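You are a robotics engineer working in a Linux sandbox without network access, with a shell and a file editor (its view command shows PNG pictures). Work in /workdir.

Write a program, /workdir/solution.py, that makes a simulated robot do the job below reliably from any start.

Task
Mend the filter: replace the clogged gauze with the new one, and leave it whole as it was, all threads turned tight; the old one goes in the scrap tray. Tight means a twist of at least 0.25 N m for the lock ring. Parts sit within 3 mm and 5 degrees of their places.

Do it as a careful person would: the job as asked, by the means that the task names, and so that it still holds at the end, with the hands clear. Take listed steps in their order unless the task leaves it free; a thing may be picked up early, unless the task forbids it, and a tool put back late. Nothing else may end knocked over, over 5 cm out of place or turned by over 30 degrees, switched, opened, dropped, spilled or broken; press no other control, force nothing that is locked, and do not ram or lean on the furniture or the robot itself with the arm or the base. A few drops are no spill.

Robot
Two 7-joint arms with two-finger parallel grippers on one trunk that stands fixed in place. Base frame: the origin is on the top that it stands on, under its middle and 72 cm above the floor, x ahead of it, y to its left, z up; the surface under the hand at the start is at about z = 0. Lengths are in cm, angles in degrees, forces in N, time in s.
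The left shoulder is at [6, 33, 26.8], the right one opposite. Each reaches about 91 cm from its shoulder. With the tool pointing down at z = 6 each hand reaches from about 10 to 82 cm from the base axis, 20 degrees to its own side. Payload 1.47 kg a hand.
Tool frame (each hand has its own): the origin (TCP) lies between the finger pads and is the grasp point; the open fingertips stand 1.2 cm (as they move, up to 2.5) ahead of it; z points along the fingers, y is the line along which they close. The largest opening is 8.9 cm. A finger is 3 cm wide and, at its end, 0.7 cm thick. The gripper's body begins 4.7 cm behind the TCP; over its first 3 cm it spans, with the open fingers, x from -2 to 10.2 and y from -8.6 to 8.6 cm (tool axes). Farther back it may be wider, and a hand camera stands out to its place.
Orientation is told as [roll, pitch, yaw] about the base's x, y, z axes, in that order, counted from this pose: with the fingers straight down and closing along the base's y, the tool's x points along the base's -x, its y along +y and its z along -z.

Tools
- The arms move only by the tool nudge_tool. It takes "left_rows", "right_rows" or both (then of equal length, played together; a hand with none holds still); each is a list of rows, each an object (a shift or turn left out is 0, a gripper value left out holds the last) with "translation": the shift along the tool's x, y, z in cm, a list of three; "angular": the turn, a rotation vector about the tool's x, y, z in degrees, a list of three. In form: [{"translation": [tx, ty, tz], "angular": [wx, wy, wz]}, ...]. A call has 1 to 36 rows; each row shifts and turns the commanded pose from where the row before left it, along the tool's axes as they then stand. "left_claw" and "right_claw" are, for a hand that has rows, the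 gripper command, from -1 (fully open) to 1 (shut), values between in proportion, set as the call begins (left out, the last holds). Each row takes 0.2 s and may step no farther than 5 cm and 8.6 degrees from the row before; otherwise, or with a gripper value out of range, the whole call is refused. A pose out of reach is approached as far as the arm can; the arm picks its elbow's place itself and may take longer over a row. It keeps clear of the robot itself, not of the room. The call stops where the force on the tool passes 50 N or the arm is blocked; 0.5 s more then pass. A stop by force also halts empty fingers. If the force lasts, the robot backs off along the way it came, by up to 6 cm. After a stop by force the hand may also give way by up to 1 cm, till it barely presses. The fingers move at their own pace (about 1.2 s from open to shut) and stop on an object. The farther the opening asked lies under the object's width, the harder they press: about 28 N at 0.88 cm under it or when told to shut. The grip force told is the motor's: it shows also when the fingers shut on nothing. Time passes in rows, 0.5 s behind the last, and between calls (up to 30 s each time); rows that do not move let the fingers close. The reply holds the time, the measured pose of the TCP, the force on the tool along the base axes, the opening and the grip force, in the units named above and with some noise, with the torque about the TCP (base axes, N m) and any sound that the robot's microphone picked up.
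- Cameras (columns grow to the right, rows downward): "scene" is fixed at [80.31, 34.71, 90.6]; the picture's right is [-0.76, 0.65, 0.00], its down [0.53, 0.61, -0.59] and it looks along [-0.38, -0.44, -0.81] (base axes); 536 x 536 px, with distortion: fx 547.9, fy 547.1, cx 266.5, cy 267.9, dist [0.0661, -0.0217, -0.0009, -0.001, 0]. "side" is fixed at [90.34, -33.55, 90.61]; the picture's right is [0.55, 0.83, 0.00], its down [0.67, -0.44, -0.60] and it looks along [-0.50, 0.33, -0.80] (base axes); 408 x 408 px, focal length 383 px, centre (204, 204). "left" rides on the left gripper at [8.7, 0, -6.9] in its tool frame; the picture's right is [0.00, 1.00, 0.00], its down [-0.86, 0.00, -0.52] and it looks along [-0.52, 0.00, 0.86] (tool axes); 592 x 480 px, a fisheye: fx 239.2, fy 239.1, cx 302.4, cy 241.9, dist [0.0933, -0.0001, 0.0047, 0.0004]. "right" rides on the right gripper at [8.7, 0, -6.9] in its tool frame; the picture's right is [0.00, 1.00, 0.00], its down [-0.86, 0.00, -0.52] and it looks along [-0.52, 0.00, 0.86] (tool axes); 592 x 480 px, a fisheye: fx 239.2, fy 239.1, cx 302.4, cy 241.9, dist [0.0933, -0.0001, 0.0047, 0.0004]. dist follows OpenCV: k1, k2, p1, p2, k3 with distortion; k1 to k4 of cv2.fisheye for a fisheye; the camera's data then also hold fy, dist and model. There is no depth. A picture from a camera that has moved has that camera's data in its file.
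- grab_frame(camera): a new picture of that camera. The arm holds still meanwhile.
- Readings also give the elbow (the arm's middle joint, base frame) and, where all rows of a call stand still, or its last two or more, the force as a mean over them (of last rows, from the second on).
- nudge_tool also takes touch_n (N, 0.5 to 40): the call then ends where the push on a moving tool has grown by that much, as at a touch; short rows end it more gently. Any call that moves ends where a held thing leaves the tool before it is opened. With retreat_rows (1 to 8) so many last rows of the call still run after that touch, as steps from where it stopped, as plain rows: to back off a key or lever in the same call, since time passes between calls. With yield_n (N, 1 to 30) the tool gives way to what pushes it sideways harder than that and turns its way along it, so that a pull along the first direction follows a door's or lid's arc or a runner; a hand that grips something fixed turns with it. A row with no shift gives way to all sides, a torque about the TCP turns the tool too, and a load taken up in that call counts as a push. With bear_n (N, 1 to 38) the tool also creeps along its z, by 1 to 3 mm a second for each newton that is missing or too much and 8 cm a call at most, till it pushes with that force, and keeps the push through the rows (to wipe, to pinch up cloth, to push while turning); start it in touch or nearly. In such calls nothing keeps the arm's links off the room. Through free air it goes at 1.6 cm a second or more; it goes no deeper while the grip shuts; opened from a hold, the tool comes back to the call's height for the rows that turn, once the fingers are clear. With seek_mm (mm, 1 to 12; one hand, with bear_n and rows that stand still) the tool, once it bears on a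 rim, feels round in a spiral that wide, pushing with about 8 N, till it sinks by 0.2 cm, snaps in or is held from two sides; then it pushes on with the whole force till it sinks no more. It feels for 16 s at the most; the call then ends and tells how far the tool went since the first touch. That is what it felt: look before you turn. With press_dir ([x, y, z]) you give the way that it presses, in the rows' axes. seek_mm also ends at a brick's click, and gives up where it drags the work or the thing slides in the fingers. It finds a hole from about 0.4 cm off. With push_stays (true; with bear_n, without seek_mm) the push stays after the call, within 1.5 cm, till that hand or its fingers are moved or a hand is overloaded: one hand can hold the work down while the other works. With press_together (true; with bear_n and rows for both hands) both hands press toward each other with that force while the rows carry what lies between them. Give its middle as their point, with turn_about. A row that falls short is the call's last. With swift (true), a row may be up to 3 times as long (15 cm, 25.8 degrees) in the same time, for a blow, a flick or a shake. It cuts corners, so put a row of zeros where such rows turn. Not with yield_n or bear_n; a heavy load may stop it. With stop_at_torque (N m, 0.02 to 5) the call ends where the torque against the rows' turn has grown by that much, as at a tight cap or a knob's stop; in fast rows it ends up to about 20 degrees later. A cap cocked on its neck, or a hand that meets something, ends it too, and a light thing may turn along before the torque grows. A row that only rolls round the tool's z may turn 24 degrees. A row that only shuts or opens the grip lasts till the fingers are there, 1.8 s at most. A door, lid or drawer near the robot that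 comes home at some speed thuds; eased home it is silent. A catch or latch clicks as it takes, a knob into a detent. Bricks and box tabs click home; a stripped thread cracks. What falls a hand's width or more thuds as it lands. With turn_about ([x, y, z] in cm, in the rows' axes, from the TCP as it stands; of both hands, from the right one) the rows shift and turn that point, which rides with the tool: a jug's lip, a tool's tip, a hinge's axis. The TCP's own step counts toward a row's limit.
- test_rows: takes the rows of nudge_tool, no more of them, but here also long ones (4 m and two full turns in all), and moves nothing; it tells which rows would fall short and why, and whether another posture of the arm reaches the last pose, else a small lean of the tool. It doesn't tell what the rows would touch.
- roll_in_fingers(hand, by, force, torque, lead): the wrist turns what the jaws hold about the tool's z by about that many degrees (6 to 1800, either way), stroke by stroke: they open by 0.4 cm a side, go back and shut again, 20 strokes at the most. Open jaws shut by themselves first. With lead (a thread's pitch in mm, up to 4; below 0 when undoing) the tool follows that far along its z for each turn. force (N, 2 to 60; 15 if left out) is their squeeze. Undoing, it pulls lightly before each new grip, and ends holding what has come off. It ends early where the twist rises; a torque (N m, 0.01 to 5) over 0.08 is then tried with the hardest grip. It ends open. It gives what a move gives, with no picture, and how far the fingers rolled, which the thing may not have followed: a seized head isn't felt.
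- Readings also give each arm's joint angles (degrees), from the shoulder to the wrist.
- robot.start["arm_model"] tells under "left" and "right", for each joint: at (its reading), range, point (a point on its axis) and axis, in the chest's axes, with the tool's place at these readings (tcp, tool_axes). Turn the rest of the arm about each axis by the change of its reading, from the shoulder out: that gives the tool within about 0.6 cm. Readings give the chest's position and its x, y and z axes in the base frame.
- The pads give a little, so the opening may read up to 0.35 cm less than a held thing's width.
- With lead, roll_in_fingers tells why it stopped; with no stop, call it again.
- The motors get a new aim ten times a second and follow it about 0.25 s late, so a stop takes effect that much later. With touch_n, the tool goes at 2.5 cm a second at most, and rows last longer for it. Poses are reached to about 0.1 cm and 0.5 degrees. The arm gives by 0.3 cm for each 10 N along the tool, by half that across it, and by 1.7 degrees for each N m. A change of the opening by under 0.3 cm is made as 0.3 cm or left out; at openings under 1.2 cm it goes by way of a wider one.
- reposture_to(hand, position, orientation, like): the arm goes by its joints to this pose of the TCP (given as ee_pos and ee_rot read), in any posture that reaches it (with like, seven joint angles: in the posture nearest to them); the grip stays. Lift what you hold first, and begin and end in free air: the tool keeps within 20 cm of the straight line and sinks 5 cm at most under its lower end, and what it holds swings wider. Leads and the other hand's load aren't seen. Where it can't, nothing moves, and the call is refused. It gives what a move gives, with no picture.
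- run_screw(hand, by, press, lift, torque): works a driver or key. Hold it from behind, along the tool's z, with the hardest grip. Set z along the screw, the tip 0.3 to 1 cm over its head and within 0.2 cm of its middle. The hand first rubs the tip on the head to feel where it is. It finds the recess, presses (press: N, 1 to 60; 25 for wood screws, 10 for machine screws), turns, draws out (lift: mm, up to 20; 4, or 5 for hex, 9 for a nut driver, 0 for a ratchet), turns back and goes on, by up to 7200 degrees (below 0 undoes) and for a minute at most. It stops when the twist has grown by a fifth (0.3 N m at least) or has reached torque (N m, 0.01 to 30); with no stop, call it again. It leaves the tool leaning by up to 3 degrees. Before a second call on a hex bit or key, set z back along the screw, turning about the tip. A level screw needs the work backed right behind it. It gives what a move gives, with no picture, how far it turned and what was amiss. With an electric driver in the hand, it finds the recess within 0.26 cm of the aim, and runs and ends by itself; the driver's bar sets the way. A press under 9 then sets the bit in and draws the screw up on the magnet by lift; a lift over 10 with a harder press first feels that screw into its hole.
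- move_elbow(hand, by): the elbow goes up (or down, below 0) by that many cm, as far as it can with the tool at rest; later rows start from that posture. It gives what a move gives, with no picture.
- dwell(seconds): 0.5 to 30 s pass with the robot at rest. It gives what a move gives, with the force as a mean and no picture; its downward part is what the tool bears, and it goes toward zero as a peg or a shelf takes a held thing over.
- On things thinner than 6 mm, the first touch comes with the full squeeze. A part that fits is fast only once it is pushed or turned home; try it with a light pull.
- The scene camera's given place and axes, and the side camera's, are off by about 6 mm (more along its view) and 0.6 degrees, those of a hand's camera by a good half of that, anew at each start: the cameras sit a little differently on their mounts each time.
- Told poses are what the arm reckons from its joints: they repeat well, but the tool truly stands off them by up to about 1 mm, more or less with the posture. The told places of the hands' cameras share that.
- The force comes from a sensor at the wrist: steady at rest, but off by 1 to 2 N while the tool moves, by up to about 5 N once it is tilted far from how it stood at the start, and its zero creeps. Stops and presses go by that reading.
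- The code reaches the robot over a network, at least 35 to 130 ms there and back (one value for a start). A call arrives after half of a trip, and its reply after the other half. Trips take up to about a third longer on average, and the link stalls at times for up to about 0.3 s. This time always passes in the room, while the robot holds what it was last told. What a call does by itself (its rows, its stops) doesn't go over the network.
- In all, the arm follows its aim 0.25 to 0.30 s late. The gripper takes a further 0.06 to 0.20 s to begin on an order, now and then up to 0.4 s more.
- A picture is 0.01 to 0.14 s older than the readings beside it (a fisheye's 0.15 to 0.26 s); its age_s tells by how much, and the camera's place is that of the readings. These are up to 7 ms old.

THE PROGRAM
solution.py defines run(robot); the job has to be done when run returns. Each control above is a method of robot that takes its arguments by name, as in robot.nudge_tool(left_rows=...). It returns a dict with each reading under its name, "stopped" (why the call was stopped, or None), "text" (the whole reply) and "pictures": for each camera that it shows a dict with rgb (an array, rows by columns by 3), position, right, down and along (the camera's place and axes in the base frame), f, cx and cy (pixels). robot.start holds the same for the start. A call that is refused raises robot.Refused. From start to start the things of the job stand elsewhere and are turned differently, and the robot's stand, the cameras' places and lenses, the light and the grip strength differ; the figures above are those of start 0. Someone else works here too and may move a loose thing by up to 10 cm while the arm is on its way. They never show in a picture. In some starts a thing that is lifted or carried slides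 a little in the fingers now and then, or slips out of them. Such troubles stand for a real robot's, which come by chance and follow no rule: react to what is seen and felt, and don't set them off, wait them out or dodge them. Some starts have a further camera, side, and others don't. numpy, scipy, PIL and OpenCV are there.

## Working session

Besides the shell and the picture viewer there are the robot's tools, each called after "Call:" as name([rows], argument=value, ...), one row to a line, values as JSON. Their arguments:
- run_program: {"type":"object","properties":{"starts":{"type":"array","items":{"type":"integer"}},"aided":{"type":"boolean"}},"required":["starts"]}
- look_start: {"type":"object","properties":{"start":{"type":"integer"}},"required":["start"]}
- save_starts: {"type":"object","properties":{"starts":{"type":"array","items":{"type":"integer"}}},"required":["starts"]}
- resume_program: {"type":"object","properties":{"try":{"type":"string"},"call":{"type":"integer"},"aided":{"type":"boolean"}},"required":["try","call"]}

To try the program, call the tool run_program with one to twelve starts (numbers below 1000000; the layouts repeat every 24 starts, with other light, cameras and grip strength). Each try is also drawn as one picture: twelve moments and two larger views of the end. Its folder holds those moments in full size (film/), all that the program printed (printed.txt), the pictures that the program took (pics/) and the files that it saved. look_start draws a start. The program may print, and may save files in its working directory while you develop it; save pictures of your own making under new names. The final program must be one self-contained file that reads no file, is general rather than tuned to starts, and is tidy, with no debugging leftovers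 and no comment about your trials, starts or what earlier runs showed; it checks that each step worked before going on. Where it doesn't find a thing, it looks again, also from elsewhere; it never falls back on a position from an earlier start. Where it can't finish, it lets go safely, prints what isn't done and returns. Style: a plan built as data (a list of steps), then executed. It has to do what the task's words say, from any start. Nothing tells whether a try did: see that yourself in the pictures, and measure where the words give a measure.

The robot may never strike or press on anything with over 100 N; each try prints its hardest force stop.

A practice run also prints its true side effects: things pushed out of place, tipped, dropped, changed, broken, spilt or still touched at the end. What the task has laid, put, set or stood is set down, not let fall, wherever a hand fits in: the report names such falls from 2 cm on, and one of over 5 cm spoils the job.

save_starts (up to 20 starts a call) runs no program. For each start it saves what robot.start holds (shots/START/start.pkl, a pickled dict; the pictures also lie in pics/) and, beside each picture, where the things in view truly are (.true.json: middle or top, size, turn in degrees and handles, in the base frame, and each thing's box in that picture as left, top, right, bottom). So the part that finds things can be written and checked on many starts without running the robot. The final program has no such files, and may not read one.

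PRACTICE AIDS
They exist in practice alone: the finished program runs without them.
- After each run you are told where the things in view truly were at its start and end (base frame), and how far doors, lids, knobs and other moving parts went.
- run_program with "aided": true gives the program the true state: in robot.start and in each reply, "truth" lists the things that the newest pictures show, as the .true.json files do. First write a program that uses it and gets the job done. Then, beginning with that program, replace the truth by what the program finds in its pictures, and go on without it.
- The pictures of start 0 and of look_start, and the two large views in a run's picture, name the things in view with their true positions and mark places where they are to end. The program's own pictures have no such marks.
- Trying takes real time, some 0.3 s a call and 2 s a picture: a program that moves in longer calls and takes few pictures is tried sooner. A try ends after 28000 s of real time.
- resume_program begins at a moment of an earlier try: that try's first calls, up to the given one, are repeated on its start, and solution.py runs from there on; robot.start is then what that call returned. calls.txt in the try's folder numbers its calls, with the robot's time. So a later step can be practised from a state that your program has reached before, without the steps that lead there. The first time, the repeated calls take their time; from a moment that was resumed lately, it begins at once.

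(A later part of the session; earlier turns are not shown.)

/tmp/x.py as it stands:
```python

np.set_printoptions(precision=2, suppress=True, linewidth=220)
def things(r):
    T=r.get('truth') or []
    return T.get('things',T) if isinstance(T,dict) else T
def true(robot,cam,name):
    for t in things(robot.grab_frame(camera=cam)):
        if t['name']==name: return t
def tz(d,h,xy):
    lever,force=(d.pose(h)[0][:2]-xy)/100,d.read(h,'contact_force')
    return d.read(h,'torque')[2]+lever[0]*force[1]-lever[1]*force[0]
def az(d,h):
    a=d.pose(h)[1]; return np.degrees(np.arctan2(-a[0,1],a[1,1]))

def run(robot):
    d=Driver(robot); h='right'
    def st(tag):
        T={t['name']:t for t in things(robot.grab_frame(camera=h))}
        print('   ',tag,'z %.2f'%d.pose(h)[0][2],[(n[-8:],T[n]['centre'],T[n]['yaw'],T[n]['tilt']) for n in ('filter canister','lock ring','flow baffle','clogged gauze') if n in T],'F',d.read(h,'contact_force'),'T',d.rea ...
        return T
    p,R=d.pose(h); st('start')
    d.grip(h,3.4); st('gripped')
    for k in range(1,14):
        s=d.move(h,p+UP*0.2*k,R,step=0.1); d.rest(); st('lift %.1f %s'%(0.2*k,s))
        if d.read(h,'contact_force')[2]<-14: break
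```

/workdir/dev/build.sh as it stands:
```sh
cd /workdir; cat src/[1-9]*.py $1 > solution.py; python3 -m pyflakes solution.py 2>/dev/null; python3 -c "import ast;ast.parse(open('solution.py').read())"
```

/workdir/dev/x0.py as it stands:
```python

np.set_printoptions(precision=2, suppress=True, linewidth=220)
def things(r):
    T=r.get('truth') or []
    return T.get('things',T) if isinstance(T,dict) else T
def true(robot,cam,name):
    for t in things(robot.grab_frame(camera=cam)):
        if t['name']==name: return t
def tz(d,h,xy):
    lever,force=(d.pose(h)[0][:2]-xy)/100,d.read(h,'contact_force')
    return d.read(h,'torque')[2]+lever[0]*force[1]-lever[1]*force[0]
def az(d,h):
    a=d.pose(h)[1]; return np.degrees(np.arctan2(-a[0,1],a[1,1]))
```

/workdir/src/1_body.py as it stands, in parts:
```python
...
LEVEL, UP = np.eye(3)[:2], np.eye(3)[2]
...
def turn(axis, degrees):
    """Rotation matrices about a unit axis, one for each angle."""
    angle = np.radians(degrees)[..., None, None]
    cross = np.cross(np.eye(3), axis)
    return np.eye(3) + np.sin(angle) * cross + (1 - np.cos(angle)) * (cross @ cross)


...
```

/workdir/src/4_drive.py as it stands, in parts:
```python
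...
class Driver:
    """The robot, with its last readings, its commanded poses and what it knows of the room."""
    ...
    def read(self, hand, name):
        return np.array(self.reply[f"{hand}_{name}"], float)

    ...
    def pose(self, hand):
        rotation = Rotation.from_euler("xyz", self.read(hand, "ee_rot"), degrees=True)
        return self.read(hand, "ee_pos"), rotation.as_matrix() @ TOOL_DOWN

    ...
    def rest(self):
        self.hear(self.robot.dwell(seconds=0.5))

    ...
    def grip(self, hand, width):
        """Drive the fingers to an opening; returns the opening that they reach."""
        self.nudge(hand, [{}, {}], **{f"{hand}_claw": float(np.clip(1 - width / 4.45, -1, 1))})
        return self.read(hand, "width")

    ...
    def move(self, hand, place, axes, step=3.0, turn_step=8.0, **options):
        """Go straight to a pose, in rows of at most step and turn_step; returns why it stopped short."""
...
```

```bash
cd /workdir && sed -n '297,310p' runs/042_start64/calls.txt; cat > dev/x6.py <<'EOF'

def run(robot):
    d=Driver(robot); h='right'
    def st(tag):
        T={t['name']:t for t in things(robot.grab_frame(camera=h))}
        print('   ',tag,'z %.2f'%d.pose(h)[0][2],[(n[-8:],T[n]['centre'],T[n]['yaw'],T[n]['tilt']) for n in ('filter canister','lock ring','flow baffle','clogged gauze') if n in T],'F',d.read(h,'contact_force'),'T',d.read(h,'torque'),'w',d.read(h,'width'),d.read(h,'finger_force'),flush=True)
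        return T
    p,R=d.pose(h); st('start')
    d.grip(h,3.4); st('gripped')
    for k in range(1,14):
        s=d.move(h,p+UP*0.2*k,R,step=0.1); d.rest(); st('lift %.1f %s'%(0.2*k,s))
        if d.read(h,'contact_force')[2]<-8: break
    p,R=d.aim[h]
    for t in (5,11,17,-5,-11):
        d.move(h,p,turn(UP,t)@R,turn_step=2); d.rest(); st('twist %d'%t)
EOF
cat dev/x0.py dev/x6.py > /tmp/x.py; sh dev/build.sh /tmp/x.py
```

```text
297 519.3 s grab_frame
298 520.3 s nudge_tool
299 521.3 s nudge_tool
300 522.3 s dwell
301 524.7 s nudge_tool
302 525.4 s nudge_tool
303 526.5 s dwell
304 527.2 s nudge_tool
305 528.3 s dwell
306 530.2 s nudge_tool
307 532.9 s nudge_tool
308 534.4 s nudge_tool
309 535.9 s nudge_tool
310 539.9 s nudge_tool
```

Call:
resume_program(try="runs/042_start64", call=303, aided=true)

```text
start 64: the program ran to its end; ended at 574 s after 57 calls; force stops 0; side effects: sf bowl is still touched; picture: runs/044_start64/film.png
truly, at the start (base frame, cm): gauze middle [54.0, -56.5, 2.9], turned 173.0 degrees; filter canister middle [41.0, -15.0, 11.3], turned 90.0 degrees; magnet rod middle [41.0, -15.0, 13.9], turned 90.0 degrees; lock ring middle [41.0, -15.0, 7.3], turned 90.0 degrees; scrap top [43.5, 9.3, 0.4], turned 94.0 degrees; leaflet middle [19.9, 1.2, 13.3], turned 103.0 degrees; scrap tray middle [43.5, 9.3, 1.3], turned 94.0 degrees; magnet stand middle [37.0, -39.0, 1.5], turned 90.0 degrees
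truly, at the end (base frame, cm): gauze middle [54.0, -56.5, 2.9], turned 173.0 degrees; filter canister middle [40.9, -15.0, 14.0], turned 99.0 degrees; magnet rod middle [37.1, -39.1, 3.6], turned 180.0 degrees; lock ring middle [41.0, -15.0, 10.0], turned 104.0 degrees; scrap top [43.5, 9.3, 0.4], turned 94.0 degrees; leaflet middle [19.9, 1.2, 13.3], turned 103.0 degrees; magnet stand middle [37.0, -39.0, 1.5], turned 90.0 degrees; scrap tray middle [43.5, 9.3, 1.3], turned 94.0 degrees
 0.8 None z 14.79 [('canister', [40.9, -15.0, 12.1], 110.0, 0), ('ock ring', [41.0, -15.0, 8.1], 115.0, 0)] F [ 0.3  0.  -1.5] T [-0.02  0.06 -0.01] w 4.25 27.7
    lift 1.0 None z 14.97 [('canister', [40.9, -15.0, 12.3], 110.0, 0), ('ock ring', [41.0, -15.0, 8.3], 115.0, 0)] F [ 0.2 -0.3 -1.9] T [ 0.03  0.03 -0.01] w 4.25 27.2
    lift 1.2 None z 15.22 [('canister', [41.0, -15.0, 12.5], 110.0, 0), ('ock ring', [41.0, -14.9, 8.6], 115.0, 0)] F [ 0.2  0.1 -1.7] T [-0.03  0.04 -0.01] w 4.25 27.2
    lift 1.4 None z 15.42 [('canister', [40.9, -15.0, 12.7], 110.0, 0), ('ock ring', [41.0, -15.0, 8.7], 115.0, 0)] F [ 0.   0.1 -1.9] T [-0.03  0.01 -0.01] w 4.25 27.4
    lift 1.6 None z 15.62 [('canister', [40.9, -15.0, 12.9], 110.0, 0), ('ock ring', [41.0, -15.0, 8.9], 115.0, 0)] F [ 0.2 -0.4 -1.6] T [ 0.05  0.04 -0.01] w 4.25 27.6
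    lift 1.8 None z 15.87 [('canister', [40.9, -15.0, 13.2], 110.0, 0), ('ock ring', [41.0, -15.0, 9.2], 115.0, 0)] F [ 0.3  0.2 -1.9] T [-0.04  0.06 -0.01] w 4.25 27.6
    lift 2.0 None z 16.01 [('canister', [40.9, -15.0, 13.3], 110.0, 0), ('ock ring', [41.0, -15.0, 9.4], 115.0, 0)] F [ 0.  -0.1 -1.9] T [-0.01  0.02  0.  ] w 4.25 27.5
    lift 2.2 None z 16.21 [('canister', [40.9, -15.0, 13.5], 110.0, 0), ('ock ring', [41.0, -15.0, 9.5], 115.0, 0)] F [ 0.2 -0.2 -1.7] T [ 0.01  0.03 -0.01] w 4.25 27.3
    lift 2.4 None z 16.46 [('canister', [40.9, -15.0, 13.8], 110.0, 0), ('ock ring', [41.0, -15.0, 9.8], 115.0, 0)] F [ 0.3  0.1 -1.7] T [-0.04  0.06  0.  ] w 4.25 27.6
    lift 2.6 None z 16.66 [('canister', [40.9, -15.0, 13.9], 110.0, 0), ('ock ring', [41.0, -15.0, 10.0], 115.0, 0)] F [ 0.  -0.2 -1.9] T [0.03 0.01 0.  ] w 4.25 27.9
    twist 5 z 16.66 [('canister', [40.9, -15.0, 13.9], 115.0, 0), ('ock ring', [41.0, -15.0, 10.0], 120.0, 0)] F [ 0.  -0.2 -2. ] T [ 0.01  0.01 -0.01] w 4.25 27.9
    twist 11 z 16.64 [('canister', [40.9, -15.0, 13.9], 121.0, 0), ('ock ring', [41.0, -15.0, 9.9], 126.0, 0)] F [ 0.2  0.  -1.7] T [-0.01  0.04  0.  ] w 4.25 27.9
    twist 17 z 16.65 [('canister', [41.0, -15.0, 13.9], 127.0, 0), ('ock ring', [41.0, -15.0, 10.0], 132.0, 0)] F [ 0.2 -0.2 -1.6] T [0.02 0.04 0.  ] w 4.25 26.9
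    twist -5 z 16.67 [('canister', [40.9, -15.0, 14.0], 105.0, 0), ('ock ring', [41.0, -15.0, 10.0], 110.0, 0)] F [-0.1 -0.3 -2.1] T [ 0.04 -0.01 -0.01] w 4.25 27.8
    twist -11 z 16.66 [('canister', [40.9, -15.0, 14.0], 99.0, 0), ('ock ring', [41.0, -15.0, 10.0], 104.0, 0)] F [ 0.3  0.  -1.9] T [-0.02  0.05 -0.01] w 4.25 27.6
```

```bash
cd /workdir && cat > dev/x6.py <<'EOF'

def run(robot):
    d=Driver(robot); h='right'
    def st(tag):
        T={t['name']:t for t in things(robot.grab_frame(camera=h))}
        print('   ',tag,'lift %.2f'%(d.pose(h)[0][2]-p[2]),[(n[-4:],T[n]['centre'],T[n]['yaw'],T[n]['tilt']) for n in ('filter canister','lock ring','flow baffle','clogged gauze') if n in T],'F',d.read(h,'contact_force'),'w',d.read(h,'width'),d.read(h,'finger_force'),flush=True)
        return T
    p,R=d.pose(h)
    d.grip(h,3.9); st('gripped')
    s=d.move(h,p+UP*1.3,R,step=0.1,touch_n=5); st('first %s'%s)
    s=d.move(h,p+UP*10,R,step=0.5,touch_n=5); st('second %s'%s)
    if s:
        q=d.pose(h)[0]
        for k in range(1,6):
            s=d.move(h,q+UP*0.2*k,R,step=0.1); d.rest(); st('more %s'%s)
EOF
cat dev/x0.py dev/x6.py > /tmp/x.py; sh dev/build.sh /tmp/x.py
```

```text
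(no output)
```

Call:
resume_program(try="runs/042_start64", call=303, aided=true)

```text
start 64: the program ran to its end; ended at 546 s after 21 calls; force stops 0; side effects: sf bowl is still touched; picture: runs/045_start64/film.png
truly, at the start (base frame, cm): gauze middle [54.0, -56.5, 2.9], turned 173.0 degrees; filter canister middle [41.0, -15.0, 11.3], turned 90.0 degrees; magnet rod middle [41.0, -15.0, 13.9], turned 90.0 degrees; lock ring middle [41.0, -15.0, 7.3], turned 90.0 degrees; scrap top [43.5, 9.3, 0.4], turned 94.0 degrees; leaflet middle [19.9, 1.2, 13.3], turned 103.0 degrees; scrap tray middle [43.5, 9.3, 1.3], turned 94.0 degrees; magnet stand middle [37.0, -39.0, 1.5], turned 90.0 degrees
truly, at the end (base frame, cm): gauze middle [54.0, -56.5, 2.9], turned 173.0 degrees; filter canister middle [40.9, -15.0, 12.9], turned 110.0 degrees; magnet rod middle [37.1, -39.1, 3.6], turned 180.0 degrees; lock ring middle [41.0, -15.0, 9.0], turned 115.0 degrees; scrap top [43.5, 9.3, 0.4], turned 94.0 degrees; leaflet middle [19.9, 1.2, 13.3], turned 103.0 degrees; magnet stand middle [37.0, -39.0, 1.5], turned 90.0 degrees; scrap tray middle [43.5, 9.3, 1.3], turned 94.0 degrees
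    gripped lift 0.00 [('ster', [41.0, -15.0, 11.3], 110.0, 0), ('ring', [41.0, -15.0, 7.9], 115.0, 0)] F [ 0.1  0.1 -0.4] w 4.25 18.5
    first stopped in row 9 (right hand): the force on the tool changed by as much as was asked; the commanded pose now lies on the row's line, as far along as the tool got lift 0.57 [('ster', [40.9, -15.0, 11.9], 110.0, 0), ('ring', [41.0, -15.0, 7.9], 115.0, 0)] F [ 0.4 -0.1 -1.1] w 4.25 18.3
    second stopped in row 2 (right hand): the force on the tool changed by as much as was asked; the commanded pose now lies on the row's line, as far along as the tool got lift 0.57 [('ster', [40.9, -15.0, 11.9], 110.0, 0), ('ring', [41.0, -15.0, 7.9], 115.0, 0)] F [ 0.2 -0.1 -1.4] w 4.25 18.8
    more None lift 0.76 [('ster', [40.9, -15.0, 12.1], 110.0, 0), ('ring', [41.0, -15.0, 8.1], 115.0, 0)] F [ 0.2  0.  -2. ] w 4.25 18.4
    more None lift 0.94 [('ster', [40.9, -15.0, 12.3], 110.0, 0), ('ring', [41.0, -15.0, 8.3], 115.0, 0)] F [-0.1  0.3 -1.5] w 4.25 17.9
    more None lift 1.19 [('ster', [40.9, -15.0, 12.5], 110.0, 0), ('ring', [41.0, -15.0, 8.5], 115.0, 0)] F [ 0.3 -0.3 -1.8] w 4.25 18.5
    more None lift 1.36 [('ster', [40.9, -15.0, 12.7], 110.0, 0), ('ring', [41.0, -15.0, 8.7], 115.0, 0)] F [-0.1 -0.1 -1.8] w 4.25 18.4
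    more None lift 1.62 [('ster', [40.9, -15.0, 12.9], 110.0, 0), ('ring', [41.0, -15.0, 9.0], 115.0, 0)] F [ 0.1 -0.2 -1.4] w 4.25 18.9
```

```bash
cd /workdir && cat > dev/x6.py <<'EOF'

def run(robot):
    d=Driver(robot); h='right'
    def st(tag):
        T={t['name']:t for t in things(robot.grab_frame(camera=h))}
        print('   ',tag[:40],'lift %.2f'%(d.pose(h)[0][2]-p[2]),[(n[-4:],T[n]['centre'],T[n]['yaw'],T[n]['tilt']) for n in ('filter canister','lock ring','flow baffle','clogged gauze') if n in T],'F',d.read(h,'contact_force'),'w',d.read(h,'width'),d.read(h,'finger_force'),flush=True)
        return T
    p,R=d.pose(h)
    d.grip(h,3.9)
    s=d.move(h,p+UP*1.3,R,step=0.1,touch_n=5); st('first %s'%s)
    for k in range(1,9):
        s=d.move(h,p+UP*(1.3+0.99*k),R,step=0.5,touch_n=5); st('second %s'%s)
EOF
cat dev/x0.py dev/x6.py > /tmp/x.py; sh dev/build.sh /tmp/x.py
```

```text
(no output)
```

Call:
resume_program(try="runs/042_start64", call=168, aided=true)

```text
start 64: the program ran to its end; ended at 311 s after 19 calls; force stops 0; side effects: sf bowl is still touched; picture: runs/046_start64/film.png
truly, at the start (base frame, cm): gauze middle [54.0, -56.5, 2.9], turned 173.0 degrees; filter canister middle [41.0, -15.0, 11.3], turned 90.0 degrees; magnet rod middle [41.0, -15.0, 13.9], turned 90.0 degrees; lock ring middle [41.0, -15.0, 7.3], turned 90.0 degrees; scrap top [43.5, 9.3, 0.4], turned 94.0 degrees; leaflet middle [19.9, 1.2, 13.3], turned 103.0 degrees; scrap tray middle [43.5, 9.3, 1.3], turned 94.0 degrees; magnet stand middle [37.0, -39.0, 1.5], turned 90.0 degrees
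truly, at the end (base frame, cm): gauze middle [54.0, -56.5, 2.9], turned 173.0 degrees; flow baffle middle [41.0, -15.0, 13.0], turned 90.0 degrees; filter canister middle [41.0, -15.0, 20.4], turned 109.0 degrees; magnet rod middle [37.1, -39.1, 3.6], turned 180.0 degrees; lock ring middle [41.0, -15.0, 16.5], turned 114.0 degrees; clogged gauze middle [41.0, -15.0, 9.9], turned 90.0 degrees; scrap top [43.5, 9.3, 0.4], turned 94.0 degrees; leaflet middle [19.9, 1.2, 13.3], turned 103.0 degrees; magnet stand middle [37.0, -39.0, 1.5], turned 90.0 degrees; scrap tray middle [43.5, 9.3, 1.3], turned 94.0 degrees
    first None lift 1.18 [('ster', [41.0, -15.0, 12.5], 109.0, 0), ('ring', [41.0, -15.0, 8.5], 114.0, 0)] F [ 0.2 -0.1 -1.6] w 4.31 18.2
    second None lift 2.21 [('ster', [41.1, -15.0, 13.5], 109.0, 0), ('ring', [41.1, -15.0, 9.6], 114.0, 0)] F [ 0.  -0.1 -1.2] w 4.31 18.3
    second None lift 3.16 [('ster', [41.0, -15.0, 14.5], 109.0, 0), ('ring', [41.0, -15.1, 10.5], 114.0, 0)] F [ 0.1  0.  -1.6] w 4.31 17.9
    second None lift 4.18 [('ster', [41.1, -15.0, 15.5], 109.0, 0), ('ring', [41.1, -15.0, 11.5], 114.0, 0)] F [ 0.5 -0.1 -1.5] w 4.31 18.4
    second None lift 5.14 [('ster', [41.0, -15.0, 16.5], 109.0, 0), ('ring', [41.0, -15.1, 12.5], 114.0, 0)] F [ 0.3 -0.1 -1.5] w 4.31 18.1
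    second None lift 6.11 [('ster', [41.1, -15.0, 17.4], 109.0, 0), ('ring', [41.1, -15.0, 13.4], 114.0, 0), ('auze', [41.0, -15.0, 9.9], 90.0, 0)] F [ 0.1  0.  -1.4] w 4.31 17.8
    second None lift 7.08 [('ster', [41.0, -15.1, 18.4], 109.0, 0), ('ring', [41.0, -15.1, 14.4], 114.0, 0), ('auze', [41.0, -15.0, 9.9], 90.0, 0)] F [ 0.2 -0.4 -1.7] w 4.31 18.3
    second None lift 8.08 [('ster', [41.0, -15.0, 19.4], 109.0, 0), ('ring', [41.0, -15.0, 15.4], 114.0, 0), ('auze', [41.0, -15.0, 9.9], 90.0, 0)] F [ 0.3 -0.2 -2. ] w 4.31 17.9
    second None lift 9.13 [('ster', [41.0, -15.0, 20.4], 109.0, 0), ('ring', [41.0, -15.0, 16.5], 114.0, 0), ('auze', [41.0, -15.0, 9.9], 90.0, 0)] F [ 0.1 -0.1 -1.2] w 4.31 18.1
```

```bash
cd /workdir; ls; wc -l src/*; cat dev/build.sh; cat dev/aid.py; cat src/1_body.py src/2_room.py
```

```text
dev
pics
runs
shots
solution.py
src
src_v1
start0
view
  181 src/1_body.py
  163 src/2_room.py
  266 src/3_sight.py
  214 src/4_drive.py
  623 src/5_job.py
 1447 total
cd /workdir; cat src/[1-9]*.py $1 > solution.py; python3 -m pyflakes solution.py 2>/dev/null; python3 -c "import ast;ast.parse(open('solution.py').read())"


# ---- development aids
import pickle, time, traceback, sys, zlib
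np.set_printoptions(precision=2, suppress=True, linewidth=200)
SHOTS = []
LOG = open('log.txt', 'w')
NAMES = {'knob':['magnet rod'],'canister':['filter canister'],'baffle':['flow baffle'],'gauze':['gauze','clogged gauze'],'stand':['magnet stand'],'cup':[]}
TRUE = {'magnet rod':'magnet rod','canister':'filter canister','flow baffle':'flow baffle','clogged gauze':'clogged gauze','new gauze':'gauze'}
def log(*w): print(*w, file=LOG, flush=True)
class Spy:
    def __init__(s, robot):
        s.r=robot; s.start=robot.start; s.Refused=robot.Refused; s.n=0; s.truth=robot.start.get('truth'); s.t=0; s.seen={}
    def __getattr__(s, name):
        def call(**kw):
            s.n+=1
            try: r=getattr(s.r,name)(**kw)
            except s.r.Refused as e:
                log('   #%d REFUSED'%s.n,name,str(e)[:150]); raise
            s.t=r.get('t',s.t)
            if name=='grab_frame':
                s.truth=r.get('truth'); s.pic=r['pictures'][kw['camera']]
                for t in things(s):
                    if 'centre' in t and t['name'] in ('gauze','magnet stand','scrap tray','leaflet') and t['centre'][2]<3.2:
                        o=s.seen.get(t['name'])
                        if o is not None and np.linalg.norm(np.subtract(o,t['centre']))>0.6: log('   #%d MOVED'%s.n,t['name'],o,t['centre']); print('MOVED',t['name'],o,t['centre'],'call',s.n)
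                        s.seen[t['name']]=t['centre']
            extra=[l for l in r['text'].split('\n') if l and not l.startswith(('t:','left_','right_','chest','left joints','right joints','head pan'))]
            if name!='grab_frame' and extra and not (('touch_n' in kw and 'changed by as much' in extra[0] or 'torque grew' in extra[0]) and len(extra)==1):
                log('   #%d'%s.n,name,' | '.join(extra)[:300])
            if name=='reposture_to':
                e=np.array(r[kw['hand']+'_joint angles'])-kw['like']
                if np.abs(e).max()>15: log('   #%d posture off'%s.n,np.round(kw['like']),e.round())
            return r
        return call
def things(spy):
    T=spy.truth or []
    return T.get('things',T) if isinstance(T,dict) else T
def small(pic):
    p=dict(pic); p['jpg']=cv2.imencode('.png',np.asarray(p.pop('rgb'),np.uint8))[1]; return p
Job.log=lambda s,*w: log('#%d t%.0f'%(s.drv.robot.n,s.drv.robot.t),*w)
AXIS=[]; HOLD={}
_measure=Job.measure
def measure(s,hand,view,place):
    xy=s.places[place][:2]; shape,z=s.mouth(place); spy=s.drv.robot
    found=_measure(s,hand,view,place)
    c=[np.r_[t['centre'][:2],t['foot_top_z'][1],t['tilt']] for t in things(spy) if t['name'] in NAMES.get(shape,['scrap tray'] if place=='tray' else [])]
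    if shape is None and place=='filter' and AXIS: c=[np.r_[AXIS[0],z,0]]
    true=min(c,key=lambda p:np.linalg.norm(p[:3]-np.r_[xy,z])) if c else None
    if shape=='knob' and not AXIS and true is not None: AXIS.append(true[:2])
    SHOTS[-1].update(kind='measure',place=place,shape=shape,xy=xy,top=z,true=true,found=found)
    score=fit_outline(view,shape,at_height(xy if found is None else found,z),0.3)[1] if shape else 0
    s.log('measure',place,shape,'expected',xy,z,'true',true,'error',None if found is None or true is None else found-true[:2],'found',found,'score %.2f'%score)
    return found
Job.measure=measure
def inhand(drv,hand):
    hold=HOLD.get(hand)
    if not hold or not drv.load[hand]: return
    p,R=drv.pose(hand)
    for t in things(drv.robot):
        if t['name']==TRUE[hold.part.name]:
            up=tool_axes(0.0,hold.lean)[2]
            off=R.T@(np.array(t['centre'])-p)-(hold.top-up*t['size'][2]/2)
            SHOTS[-1].update(hold=tuple(hold[:1])+(tuple(hold.part),)+tuple(hold[2:]),off=off,tilt=t['tilt'])
            w='inhand',hold.part.name,'lean',hold.lean,'off',off,'tilt',t['tilt'],'width',drv.read(hand,'width'),'force',drv.read(hand,'finger_force')
            log('#%d'%drv.robot.n,*w)
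            if np.abs(off).max()>0.33 or t['tilt']>2: print('SLID',*w,'call',drv.robot.n)
_pick=Job.pick
def pick(s,hold):
    s.log('hold',hold.hand,hold.part.name,hold.lean); HOLD[hold.hand]=hold
    _pick(s,hold)
Job.pick=pick
_take=Driver.take
def take(s,work):
    o=_take(s,work)
    if o is None: return log('   no room',work.hand,work.near)
    log('   took',work.hand,'option',o,'slack %.1f'%s.slack_ahead(work,o),s.posture(work.hand).round(),'strain %.0f'%s.arms[work.hand].strain(s.posture(work.hand)[None])[0]); return o
Driver.take=take
_survey=Job.survey
def survey(s):
    _survey(s); s.log('survey',s.room.table.ravel(),s.room.leaflet,s.places)
_cal=Job.calibrate
def calibrate(s):
    _cal(s); s.log('mounts',s.drv.mounts,s.places['filter'])
PLAN=[p._replace(action={_survey:survey,_cal:calibrate}.get(p.action,p.action)) for p in PLAN]
_fm=fit_mount
def fit_mount(sg):
    r=_fm(sg); log('   leftover %.2f of %d'%(np.ptp(r[1],axis=0).max(),len(sg))); return r
_look=Driver.look
def look(s,camera):
    v=_look(s,camera)
    SHOTS.append(dict(kind='any',camera=camera,pic=small(s.robot.pic),truth=things(s.robot),n=s.robot.n,mount=s.mounts.get(camera),pose=s.pose(camera) if camera in HANDS else None,balls=np.vstack([Space.MAST]+[s.balls(h) for h in HANDS])))
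    if camera in HANDS: inhand(s,camera)
    return v
Driver.look=look
_run=run
def run(robot):
    spy=Spy(robot); t0=time.process_time()
    try: _run(spy)
    except Exception: traceback.print_exc(file=sys.stdout)
    print('calls',spy.n,'t %.0f'%spy.t,'cpu %.0f'%(time.process_time()-t0))
    pickle.dump(SHOTS,open('shots.pkl','wb'))
"""Replace the clogged gauze of the sludge filter. Lengths are in cm, angles in degrees."""
from collections import namedtuple
from contextlib import suppress
from itertools import cycle, product

import cv2
import numpy as np
from scipy import ndimage, optimize
from scipy.spatial.transform import Rotation

HANDS = ("left", "right")
TOOL_DOWN = np.diag([-1.0, 1.0, -1.0])
LEVEL, UP = np.eye(3)[:2], np.eye(3)[2]


class Trouble(Exception):
    """A step cannot be done."""


class Slip(Trouble):
    """A held part has left the fingers."""


# ---------------------------------------------------------------- the robot's body

# Capsules (end, end, radius). Links: of the right arm stretched upright, from its shoulder.
LINK_SHAPES = [
    [((0, 0, -25), (0, 0, -13), 4.8), ((-6, 0, -23), (-6, 0, -23), 3.0)],
    [((0, 0, -9), (0, -1.5, 0), 5.2), ((0, 7.2, 0), (0, 7.2, 0), 5.2)],
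    [((0, 7.2, 5.5), (0, 7.2, 11), 5.2), ((0, 0, 11), (0, 0, 16), 4.8)],
    [((0, 0, 20), (1, 2, 27), 4.4), ((5.3, 3, 29.3), (5.3, -2, 29.3), 4.6)],
    [((5.3, -6, 29.3), (-2.5, -6, 38), 4.5), ((-2.5, -1.5, 38), (-2.5, 0, 47), 4.5)],
    [((-2.5, -1, 51), (-2.5, -3.5, 63.5), 3.8)],
    [((-2.5, 1, 63.5), (-10.1, 1, 63.5), 4.2), ((-10.1, 0, 68.5), (-10.1, 0, 68.5), 4.2)],
]
MAST_SHAPE = [((0, 0, 1.5), (0, 0, 1.5), 5.4), ((-9, 0, 8), (5.5, 0, 8), 3.3),
              ((0, 0, 10), (-15.5, 0, 66), 2.2), ((-15.5, 0, 66), (-15.5, 0, 80), 2.2),
              ((-13.5, -3, 82), (-13.5, 3, 82), 4.5)]


def hand_shape(width):
    """The gripper with its camera in the tool frame, at an opening."""
    shape = [((0, 0, -16), (0, 0, -16), 3.9), ((0, -1.8, -12), (0, 1.8, -12), 3.3),
             ((0, -2.4, -7.6), (0, 2.4, -7.6), 3.1), ((-3.4, 0, -10.5), (-3.4, 0, -10.5), 2.6),
             ((8.6, 0, -7.7), (8.6, 0, -7.7), 2.0), ((5.3, 0, -10.3), (5.3, 0, -10.3), 1.3)]
    for side in (-1, 1):
        knuckle, finger = side * (width / 2 + 2.8), side * (width / 2 + 0.4)
        shape += [((0, knuckle, -5.8), (0, knuckle, -5.8), 1.6), ((0, finger, -3), (0, finger, 1), 1.5)]
    return shape


def balls_of(capsules):
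    """Rows (x, y, z, radius) of balls that fill capsules."""
    rows = []
    for a, b, radius in capsules:
        count = int(np.ceil(np.linalg.norm(np.subtract(b, a)) / (1.3 * radius))) + 1
        rows += [(*centre, radius) for centre in np.linspace(a, b, count)]
    return np.array(rows, float).reshape(-1, 4)


def turn(axis, degrees):
    """Rotation matrices about a unit axis, one for each angle."""
    angle = np.radians(degrees)[..., None, None]
    cross = np.cross(np.eye(3), axis)
    return np.eye(3) + np.sin(angle) * cross + (1 - np.cos(angle)) * (cross @ cross)


def tool_axes(yaw, lean=0.0):
    """The tool's axes with its wrist leaning toward the azimuth yaw (its camera is opposite)."""
    return turn(UP, yaw) @ turn(np.array([0.0, 1.0, 0.0]), lean) @ TOOL_DOWN


def heading(degrees):
    return np.stack([np.cos(np.radians(degrees)), np.sin(np.radians(degrees))], -1)


def between(values, low, high):
    return (values > low) & (values < high)


def wrapped(degrees):
    return (degrees + 180) % 360 - 180


def at_height(xy, z):
    return np.concatenate([xy, np.full(np.shape(xy)[:-1] + (1,), z, float)], axis=-1)


class Arm:
    """Kinematics and shape of one arm; every method takes a batch of postures."""

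    def __init__(self, start, hand):
        model = start["arm_model"][hand]
        points, axes = np.array(model["point"], float), np.array(model["axis"], float)
        tcp, tool = np.array(model["tcp"], float), np.array(model["tool_axes"], float).T
        axes /= np.linalg.norm(axes, axis=1, keepdims=True)
        for j, reading in enumerate(model["at"]):
            back, pivot = turn(axes[j], -reading), points[j].copy()
            points[j:], axes[j:] = (points[j:] - pivot) @ back.T + pivot, axes[j:] @ back.T
            tcp, tool = back @ (tcp - pivot) + pivot, back @ tool
        chest = np.array(start["chest position"], float)
        self.points, self.axes, self.tcp = points + chest, axes, tcp + chest
        self.tool = Rotation.from_matrix(tool).as_matrix()
        self.low, self.high = np.array(model["range"], float).T
        self.fence = (-180.0, 180.0)  # how far the room lets the first joint turn
        self.mirror = np.sign(axes[0, 2])
        self.link_balls = [balls_of(shape) * (1, self.mirror, 1, 1) + (*self.points[0], 0)
                           for shape in LINK_SHAPES]

    def links(self, q):
        """Rotation and shift of the base and of each link from the upright posture."""
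        q = np.atleast_2d(q)
        rot, shift = np.empty((len(q), 8, 3, 3)), np.zeros((len(q), 8, 3))
        rot[:, 0] = np.eye(3)
        for j, (axis, pivot) in enumerate(zip(self.axes, self.points)):
            rot[:, j + 1] = rot[:, j] @ turn(axis, q[:, j])
            shift[:, j + 1] = shift[:, j] + (rot[:, j] - rot[:, j + 1]) @ pivot
        return rot, shift

    def pose(self, q):
        rot, shift = self.links(q)
        return rot[:, 7] @ self.tcp + shift[:, 7], rot[:, 7] @ self.tool

    def solve(self, q, place, axes, rounds=25):
        """Postures that reach a pose from q by the least joint motion, and which of them do."""
        q = np.array(np.atleast_2d(q), float)
        for _ in range(rounds):
            rot, shift = self.links(q)
            tcp, tool = rot[:, 7] @ self.tcp + shift[:, 7], rot[:, 7] @ self.tool
            twist = Rotation.from_matrix(axes @ tool.transpose(0, 2, 1)).as_rotvec()
            error = np.hstack([place - tcp, 30 * twist])
            size = np.linalg.norm(error, axis=1)
            if size.max() < 0.05:
                break
            spin = np.einsum("njab,jb->nja", rot[:, :7], self.axes)
            lever = tcp[:, None] - np.einsum("njab,jb->nja", rot[:, :7], self.points) - shift[:, :7]
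            jacobian = np.concatenate([np.cross(spin, lever), 30 * spin], axis=2)
            damping = (0.1 + np.minimum(size, 15))[:, None, None] * np.eye(6)
            error *= (15 / np.maximum(size, 15))[:, None]
            step = jacobian @ np.linalg.solve(jacobian.transpose(0, 2, 1) @ jacobian + damping, error[..., None])
            q = np.clip(q + np.degrees(step[..., 0]), self.low, self.high)
        return q, size < 0.2

    def random_postures(self, rng, count):
        """Postures with the elbow up and the tool pointing down."""
        q = rng.uniform((-150, -70, -100, 20, 0, 0, -160), (150, 70, 100, 160, 0, 0, 160), (count, 7))
        down = -self.links(q)[0][:, 4, 2]
        q[:, 4] = self.mirror * np.degrees(np.arctan2(down[:, 1], down[:, 0]))
        q[:, 5] = np.degrees(np.arccos(down[:, 2]))
        return q

    def seeds(self, rng, place, axes):
        """For each pose, a random posture that faces it with the hand rolled as it asks."""
        q = self.random_postures(rng, len(axes))
        now, wanted = (self.pose(q)[0] - self.points[0]), place - self.points[0]
        swing = np.arctan2(wanted[..., 1], wanted[..., 0]) - np.arctan2(now[:, 1], now[:, 0])
        q[:, 0] += self.mirror * np.degrees(swing)
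        roll = self.pose(q)[1].transpose(0, 2, 1) @ axes
        q[:, 6] += self.mirror * np.degrees(np.arctan2(-roll[:, 0, 1], roll[:, 1, 1]))
        return wrapped(q)

    def strain(self, q):
        """How far, in degrees, postures are twisted out of the upright plane through shoulder and tool."""
        out = self.pose(q)[0] - self.points[0]
        aside = q[:, 0] - self.mirror * np.degrees(np.arctan2(out[:, 1], out[:, 0]))
        return np.abs(wrapped(aside)) + np.abs(q[:, 2]) + np.abs(q[:, 4])

    def balls(self, q, hand):
        """Centres, radii and link numbers of the arm's balls; hand holds those of the tool frame."""
        rot, shift = self.links(q)
        groups = self.link_balls + [np.c_[hand[:, :3] @ self.tool.T + self.tcp, hand[:, 3]]]
        centres = [g[:, :3] @ rot[:, j].transpose(0, 2, 1) + shift[:, j, None] for j, g in enumerate(groups)]
        numbers = [np.full(len(g), j) for j, g in enumerate(groups)]
        return np.concatenate(centres, axis=1), np.vstack(groups)[:, 3], np.concatenate(numbers)


def gaps(a, a_radii, b, b_radii):
    """Gaps between two sets of balls."""
    squared = (a * a).sum(-1)[..., None] + (b * b).sum(-1)[..., None, :] - 2 * a @ np.swapaxes(b, -1, -2)
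    return np.sqrt(np.maximum(squared, 0)) - a_radii[:, None] - b_radii


# ---------------------------------------------------------------- the room and ways through it

TABLE_DEPTH = 70.0
LEAFLET_HALF = 21.0
LEAFLET_SECTION = np.array([(-9.7, 0.0), (5.5, 26.5), (9.7, 0.0)])  # front foot, top, back foot
BOARD_HALF = np.array([9.5, 5.0])
TRAY_HALF = np.array([7.0, 5.5])
FOOT_RADIUS = 6.0


def local(points, place):
    """Points in the frame of a place (x, y, turn)."""
    return (points - (place[0], place[1], 0.0)) @ turn(UP, place[2])


def block_distance(points, place, half, height, rounding=0.0):
    """Distance to an upright block on the table, whose outline may be rounded."""
    p = local(points, place)
    outside = np.maximum(np.abs(p[..., :2]) - half, 0)
    flat = np.maximum(np.hypot(outside[..., 0], outside[..., 1]) - rounding, 0)
    return np.hypot(flat, np.maximum(p[..., 2] - height, 0))


def leaflet_distance(points, place):
    p = local(points, place)
    across, inside = np.inf, p[..., 2] > -1
    for a, b in zip(LEAFLET_SECTION, LEAFLET_SECTION[1:]):
        rel, edge = p[..., 1:] - a, b - a
        share = np.clip(rel @ edge / (edge @ edge), 0, 1)
        across = np.minimum(across, np.linalg.norm(rel - share[..., None] * edge, axis=-1))
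        inside &= rel @ (edge[1], -edge[0]) > 0
    return np.hypot(np.where(inside, 0, across), np.maximum(np.abs(p[..., 0]) - LEAFLET_HALF, 0))


class Room:
    """What is known to stand on and around the table."""

    def __init__(self, feet):
        self.feet = np.array(feet)  # x and y of the robot's mast and arms
        self.table = None  # least and greatest x and y
        self.leaflet = None  # x, y, turn
        self.blocks = {}  # name: list of the arguments of block_distance

    def feet_distance(self, points):
        return np.linalg.norm(points[..., None, :2] - self.feet, axis=-1).min(-1) - FOOT_RADIUS

    def things_distance(self, points, ignore=()):
        distance = np.full(points.shape[:-1], np.inf)
        for name, blocks in self.blocks.items():
            if name not in ignore:
                for block in blocks:
                    distance = np.minimum(distance, block_distance(points, *block))
        return distance

    def walls_distance(self, points):
        """Distance to the leaflet, and to the wall along the table's edge behind it."""
        if self.leaflet is None:
            return np.full(points.shape[:-1], np.inf)
        ahead = heading(self.leaflet[2] + 90)[0] > 0
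        back, front = self.table[:, 0]
        wall = front - points[..., 0] if ahead else points[..., 0] - min(back, front - TABLE_DEPTH)
        return np.minimum(leaflet_distance(points, self.leaflet), wall + 1.0)

    def hides(self, eye, points):
        """Which points lie behind the leaflet's face."""
        if self.leaflet is None:
            return np.zeros(points.shape[:-1], bool)
        a, b = local(eye, self.leaflet), local(points, self.leaflet)
        foot, slope = LEAFLET_SECTION[0], LEAFLET_SECTION[1] - LEAFLET_SECTION[0]
        before, after = [(p[..., 1:] - foot) @ (slope[1], -slope[0]) for p in (a, b)]
        hit = a + (b - a) * (before / (before - after + 1e-9))[..., None]
        return ((before * after < 0) & (np.abs(hit[..., 0]) < LEAFLET_HALF + 1)
                & (hit[..., 2] > -1.5) & (hit[..., 2] < LEAFLET_SECTION[1, 1] + 1))


class Space:
    """The postures that are free for one arm while the other stands still.

    near names the things that the hand is meant to come near; without any, it also keeps well over the table."""

    MAST = balls_of(MAST_SHAPE)

    def __init__(self, arm, room, other, hand, near=()):
        self.arm, self.room, self.other, self.hand, self.near = arm, room, other, hand, near

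    def slack(self, q):
        """The room to spare in each posture, beyond a margin for each kind of neighbour."""
        q = np.atleast_2d(q)
        centres, radii, links = self.arm.balls(q, self.hand)
        moving, outer, inner = links > 1, links > 4, links < 3
        c, r = centres[:, moving], radii[moving]
        wrist, wrist_radii = centres[:, outer], radii[outer]
        floor = np.full(len(r), 0.5 if self.near else 4.5)
        floor[-len(self.hand):] -= 9 * bool(self.near) * (self.hand[:, 2] > -4)
        spare = [
            (self.room.walls_distance(c) - r - np.where(links[moving] > 2, 2.0, 1.0)).min(1),
            (self.room.things_distance(c, self.near) - r).min(1) - 0.7,
            (c[..., 2] - r - floor).min(1),
            (gaps(c, r, self.MAST[:, :3], self.MAST[:, 3]).min(2) - np.where(links[moving] > 6, 0.6, 1.2)).min(1),
            gaps(c, r, self.other[:, :3], self.other[:, 3]).min((1, 2)) - 2.6,
            gaps(wrist, wrist_radii, centres[:, inner], radii[inner]).min((1, 2)) - 2.2,
            (np.minimum(q - self.arm.low, self.arm.high - q).min(1) - 4) / 3,
            np.where(between(q[:, 0], *self.arm.fence), np.inf, -9),
            (q[:, 3] - 12) / 3,  # the elbow is not stretched
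            (q[:, 5] - 4) / 3,  # the wrist is not flipped
        ]
        return np.min(spare, axis=0)

    def follow(self, q, poses):
        """Run postures through tool poses as the arm would: the least slack, and the last postures."""
        least = self.slack(q)
        for place, axes in poses:
            q, reached = self.arm.solve(q, place, axes, rounds=8)
            least = np.minimum(least, np.where(reached, self.slack(q), -9))
        return least, q

    def route(self, start, goal, rng, tilt, spare):
        """Postures to pass between two postures with slack to spare and no more than a tilt of the tool, or None."""
        ends = np.array([start, goal])
        at_ends = self.slack(ends) - 0.3
        upright = min(np.cos(np.radians(tilt)), (-self.arm.pose(ends)[1][:, 2, 2]).min() - 0.01)

        def free(a, b):
            q = np.linspace(a, b, int(np.abs(b - a).max() / 3) + 2)
            away = np.abs(q[:, None, :6] - ends[:, :6]).max(2)
            needed = np.minimum((at_ends + 0.06 * away).min(1), spare)
            return (self.slack(q) >= needed).all() and (-self.arm.pose(q)[1][:, 2, 2] >= upright).all()

        if free(start, goal):
            return [goal]
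        samples = self.arm.random_postures(rng, 1200)
        samples = samples[self.slack(samples) > spare]
        trees = [[(start,)], [(goal,)]]
        for count, sample in enumerate(samples):
            grown, other = trees[count % 2], trees[1 - count % 2]
            branch = min(grown, key=lambda b: np.linalg.norm(b[-1][:4] - sample[:4]))
            step = sample - branch[-1]
            node = branch[-1] + step * min(1, rng.uniform(15, 60) / np.abs(step[:4]).max())
            if not free(branch[-1], node):
                continue
            grown.append(branch + (node,))
            mate = min(other, key=lambda b: np.linalg.norm(b[-1][:4] - node[:4]))
            if free(node, mate[-1]):
                path = grown[-1] + mate[::-1]
                return straightened(list(path[::-1] if count % 2 else path), free, rng)[1:]
        return None


def straightened(path, free, rng):
    """Cut the corners of a path where the way is free."""
    for _ in range(25):
        i, j = sorted(rng.choice(len(path) - 1, 2, replace=False))
        a, b = [path[k] + rng.random() * (path[k + 1] - path[k]) for k in (i, j)]
        if free(a, b):
            path = path[:i + 1] + [a, b] + path[j + 1:]
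    short = [path.pop(0)]
    while path:
        far = next((k for k in range(len(path) - 1, 0, -1) if free(short[-1], path[k])), 0)
        short.append(path[far])
        path = path[far + 1:]
    return short
```

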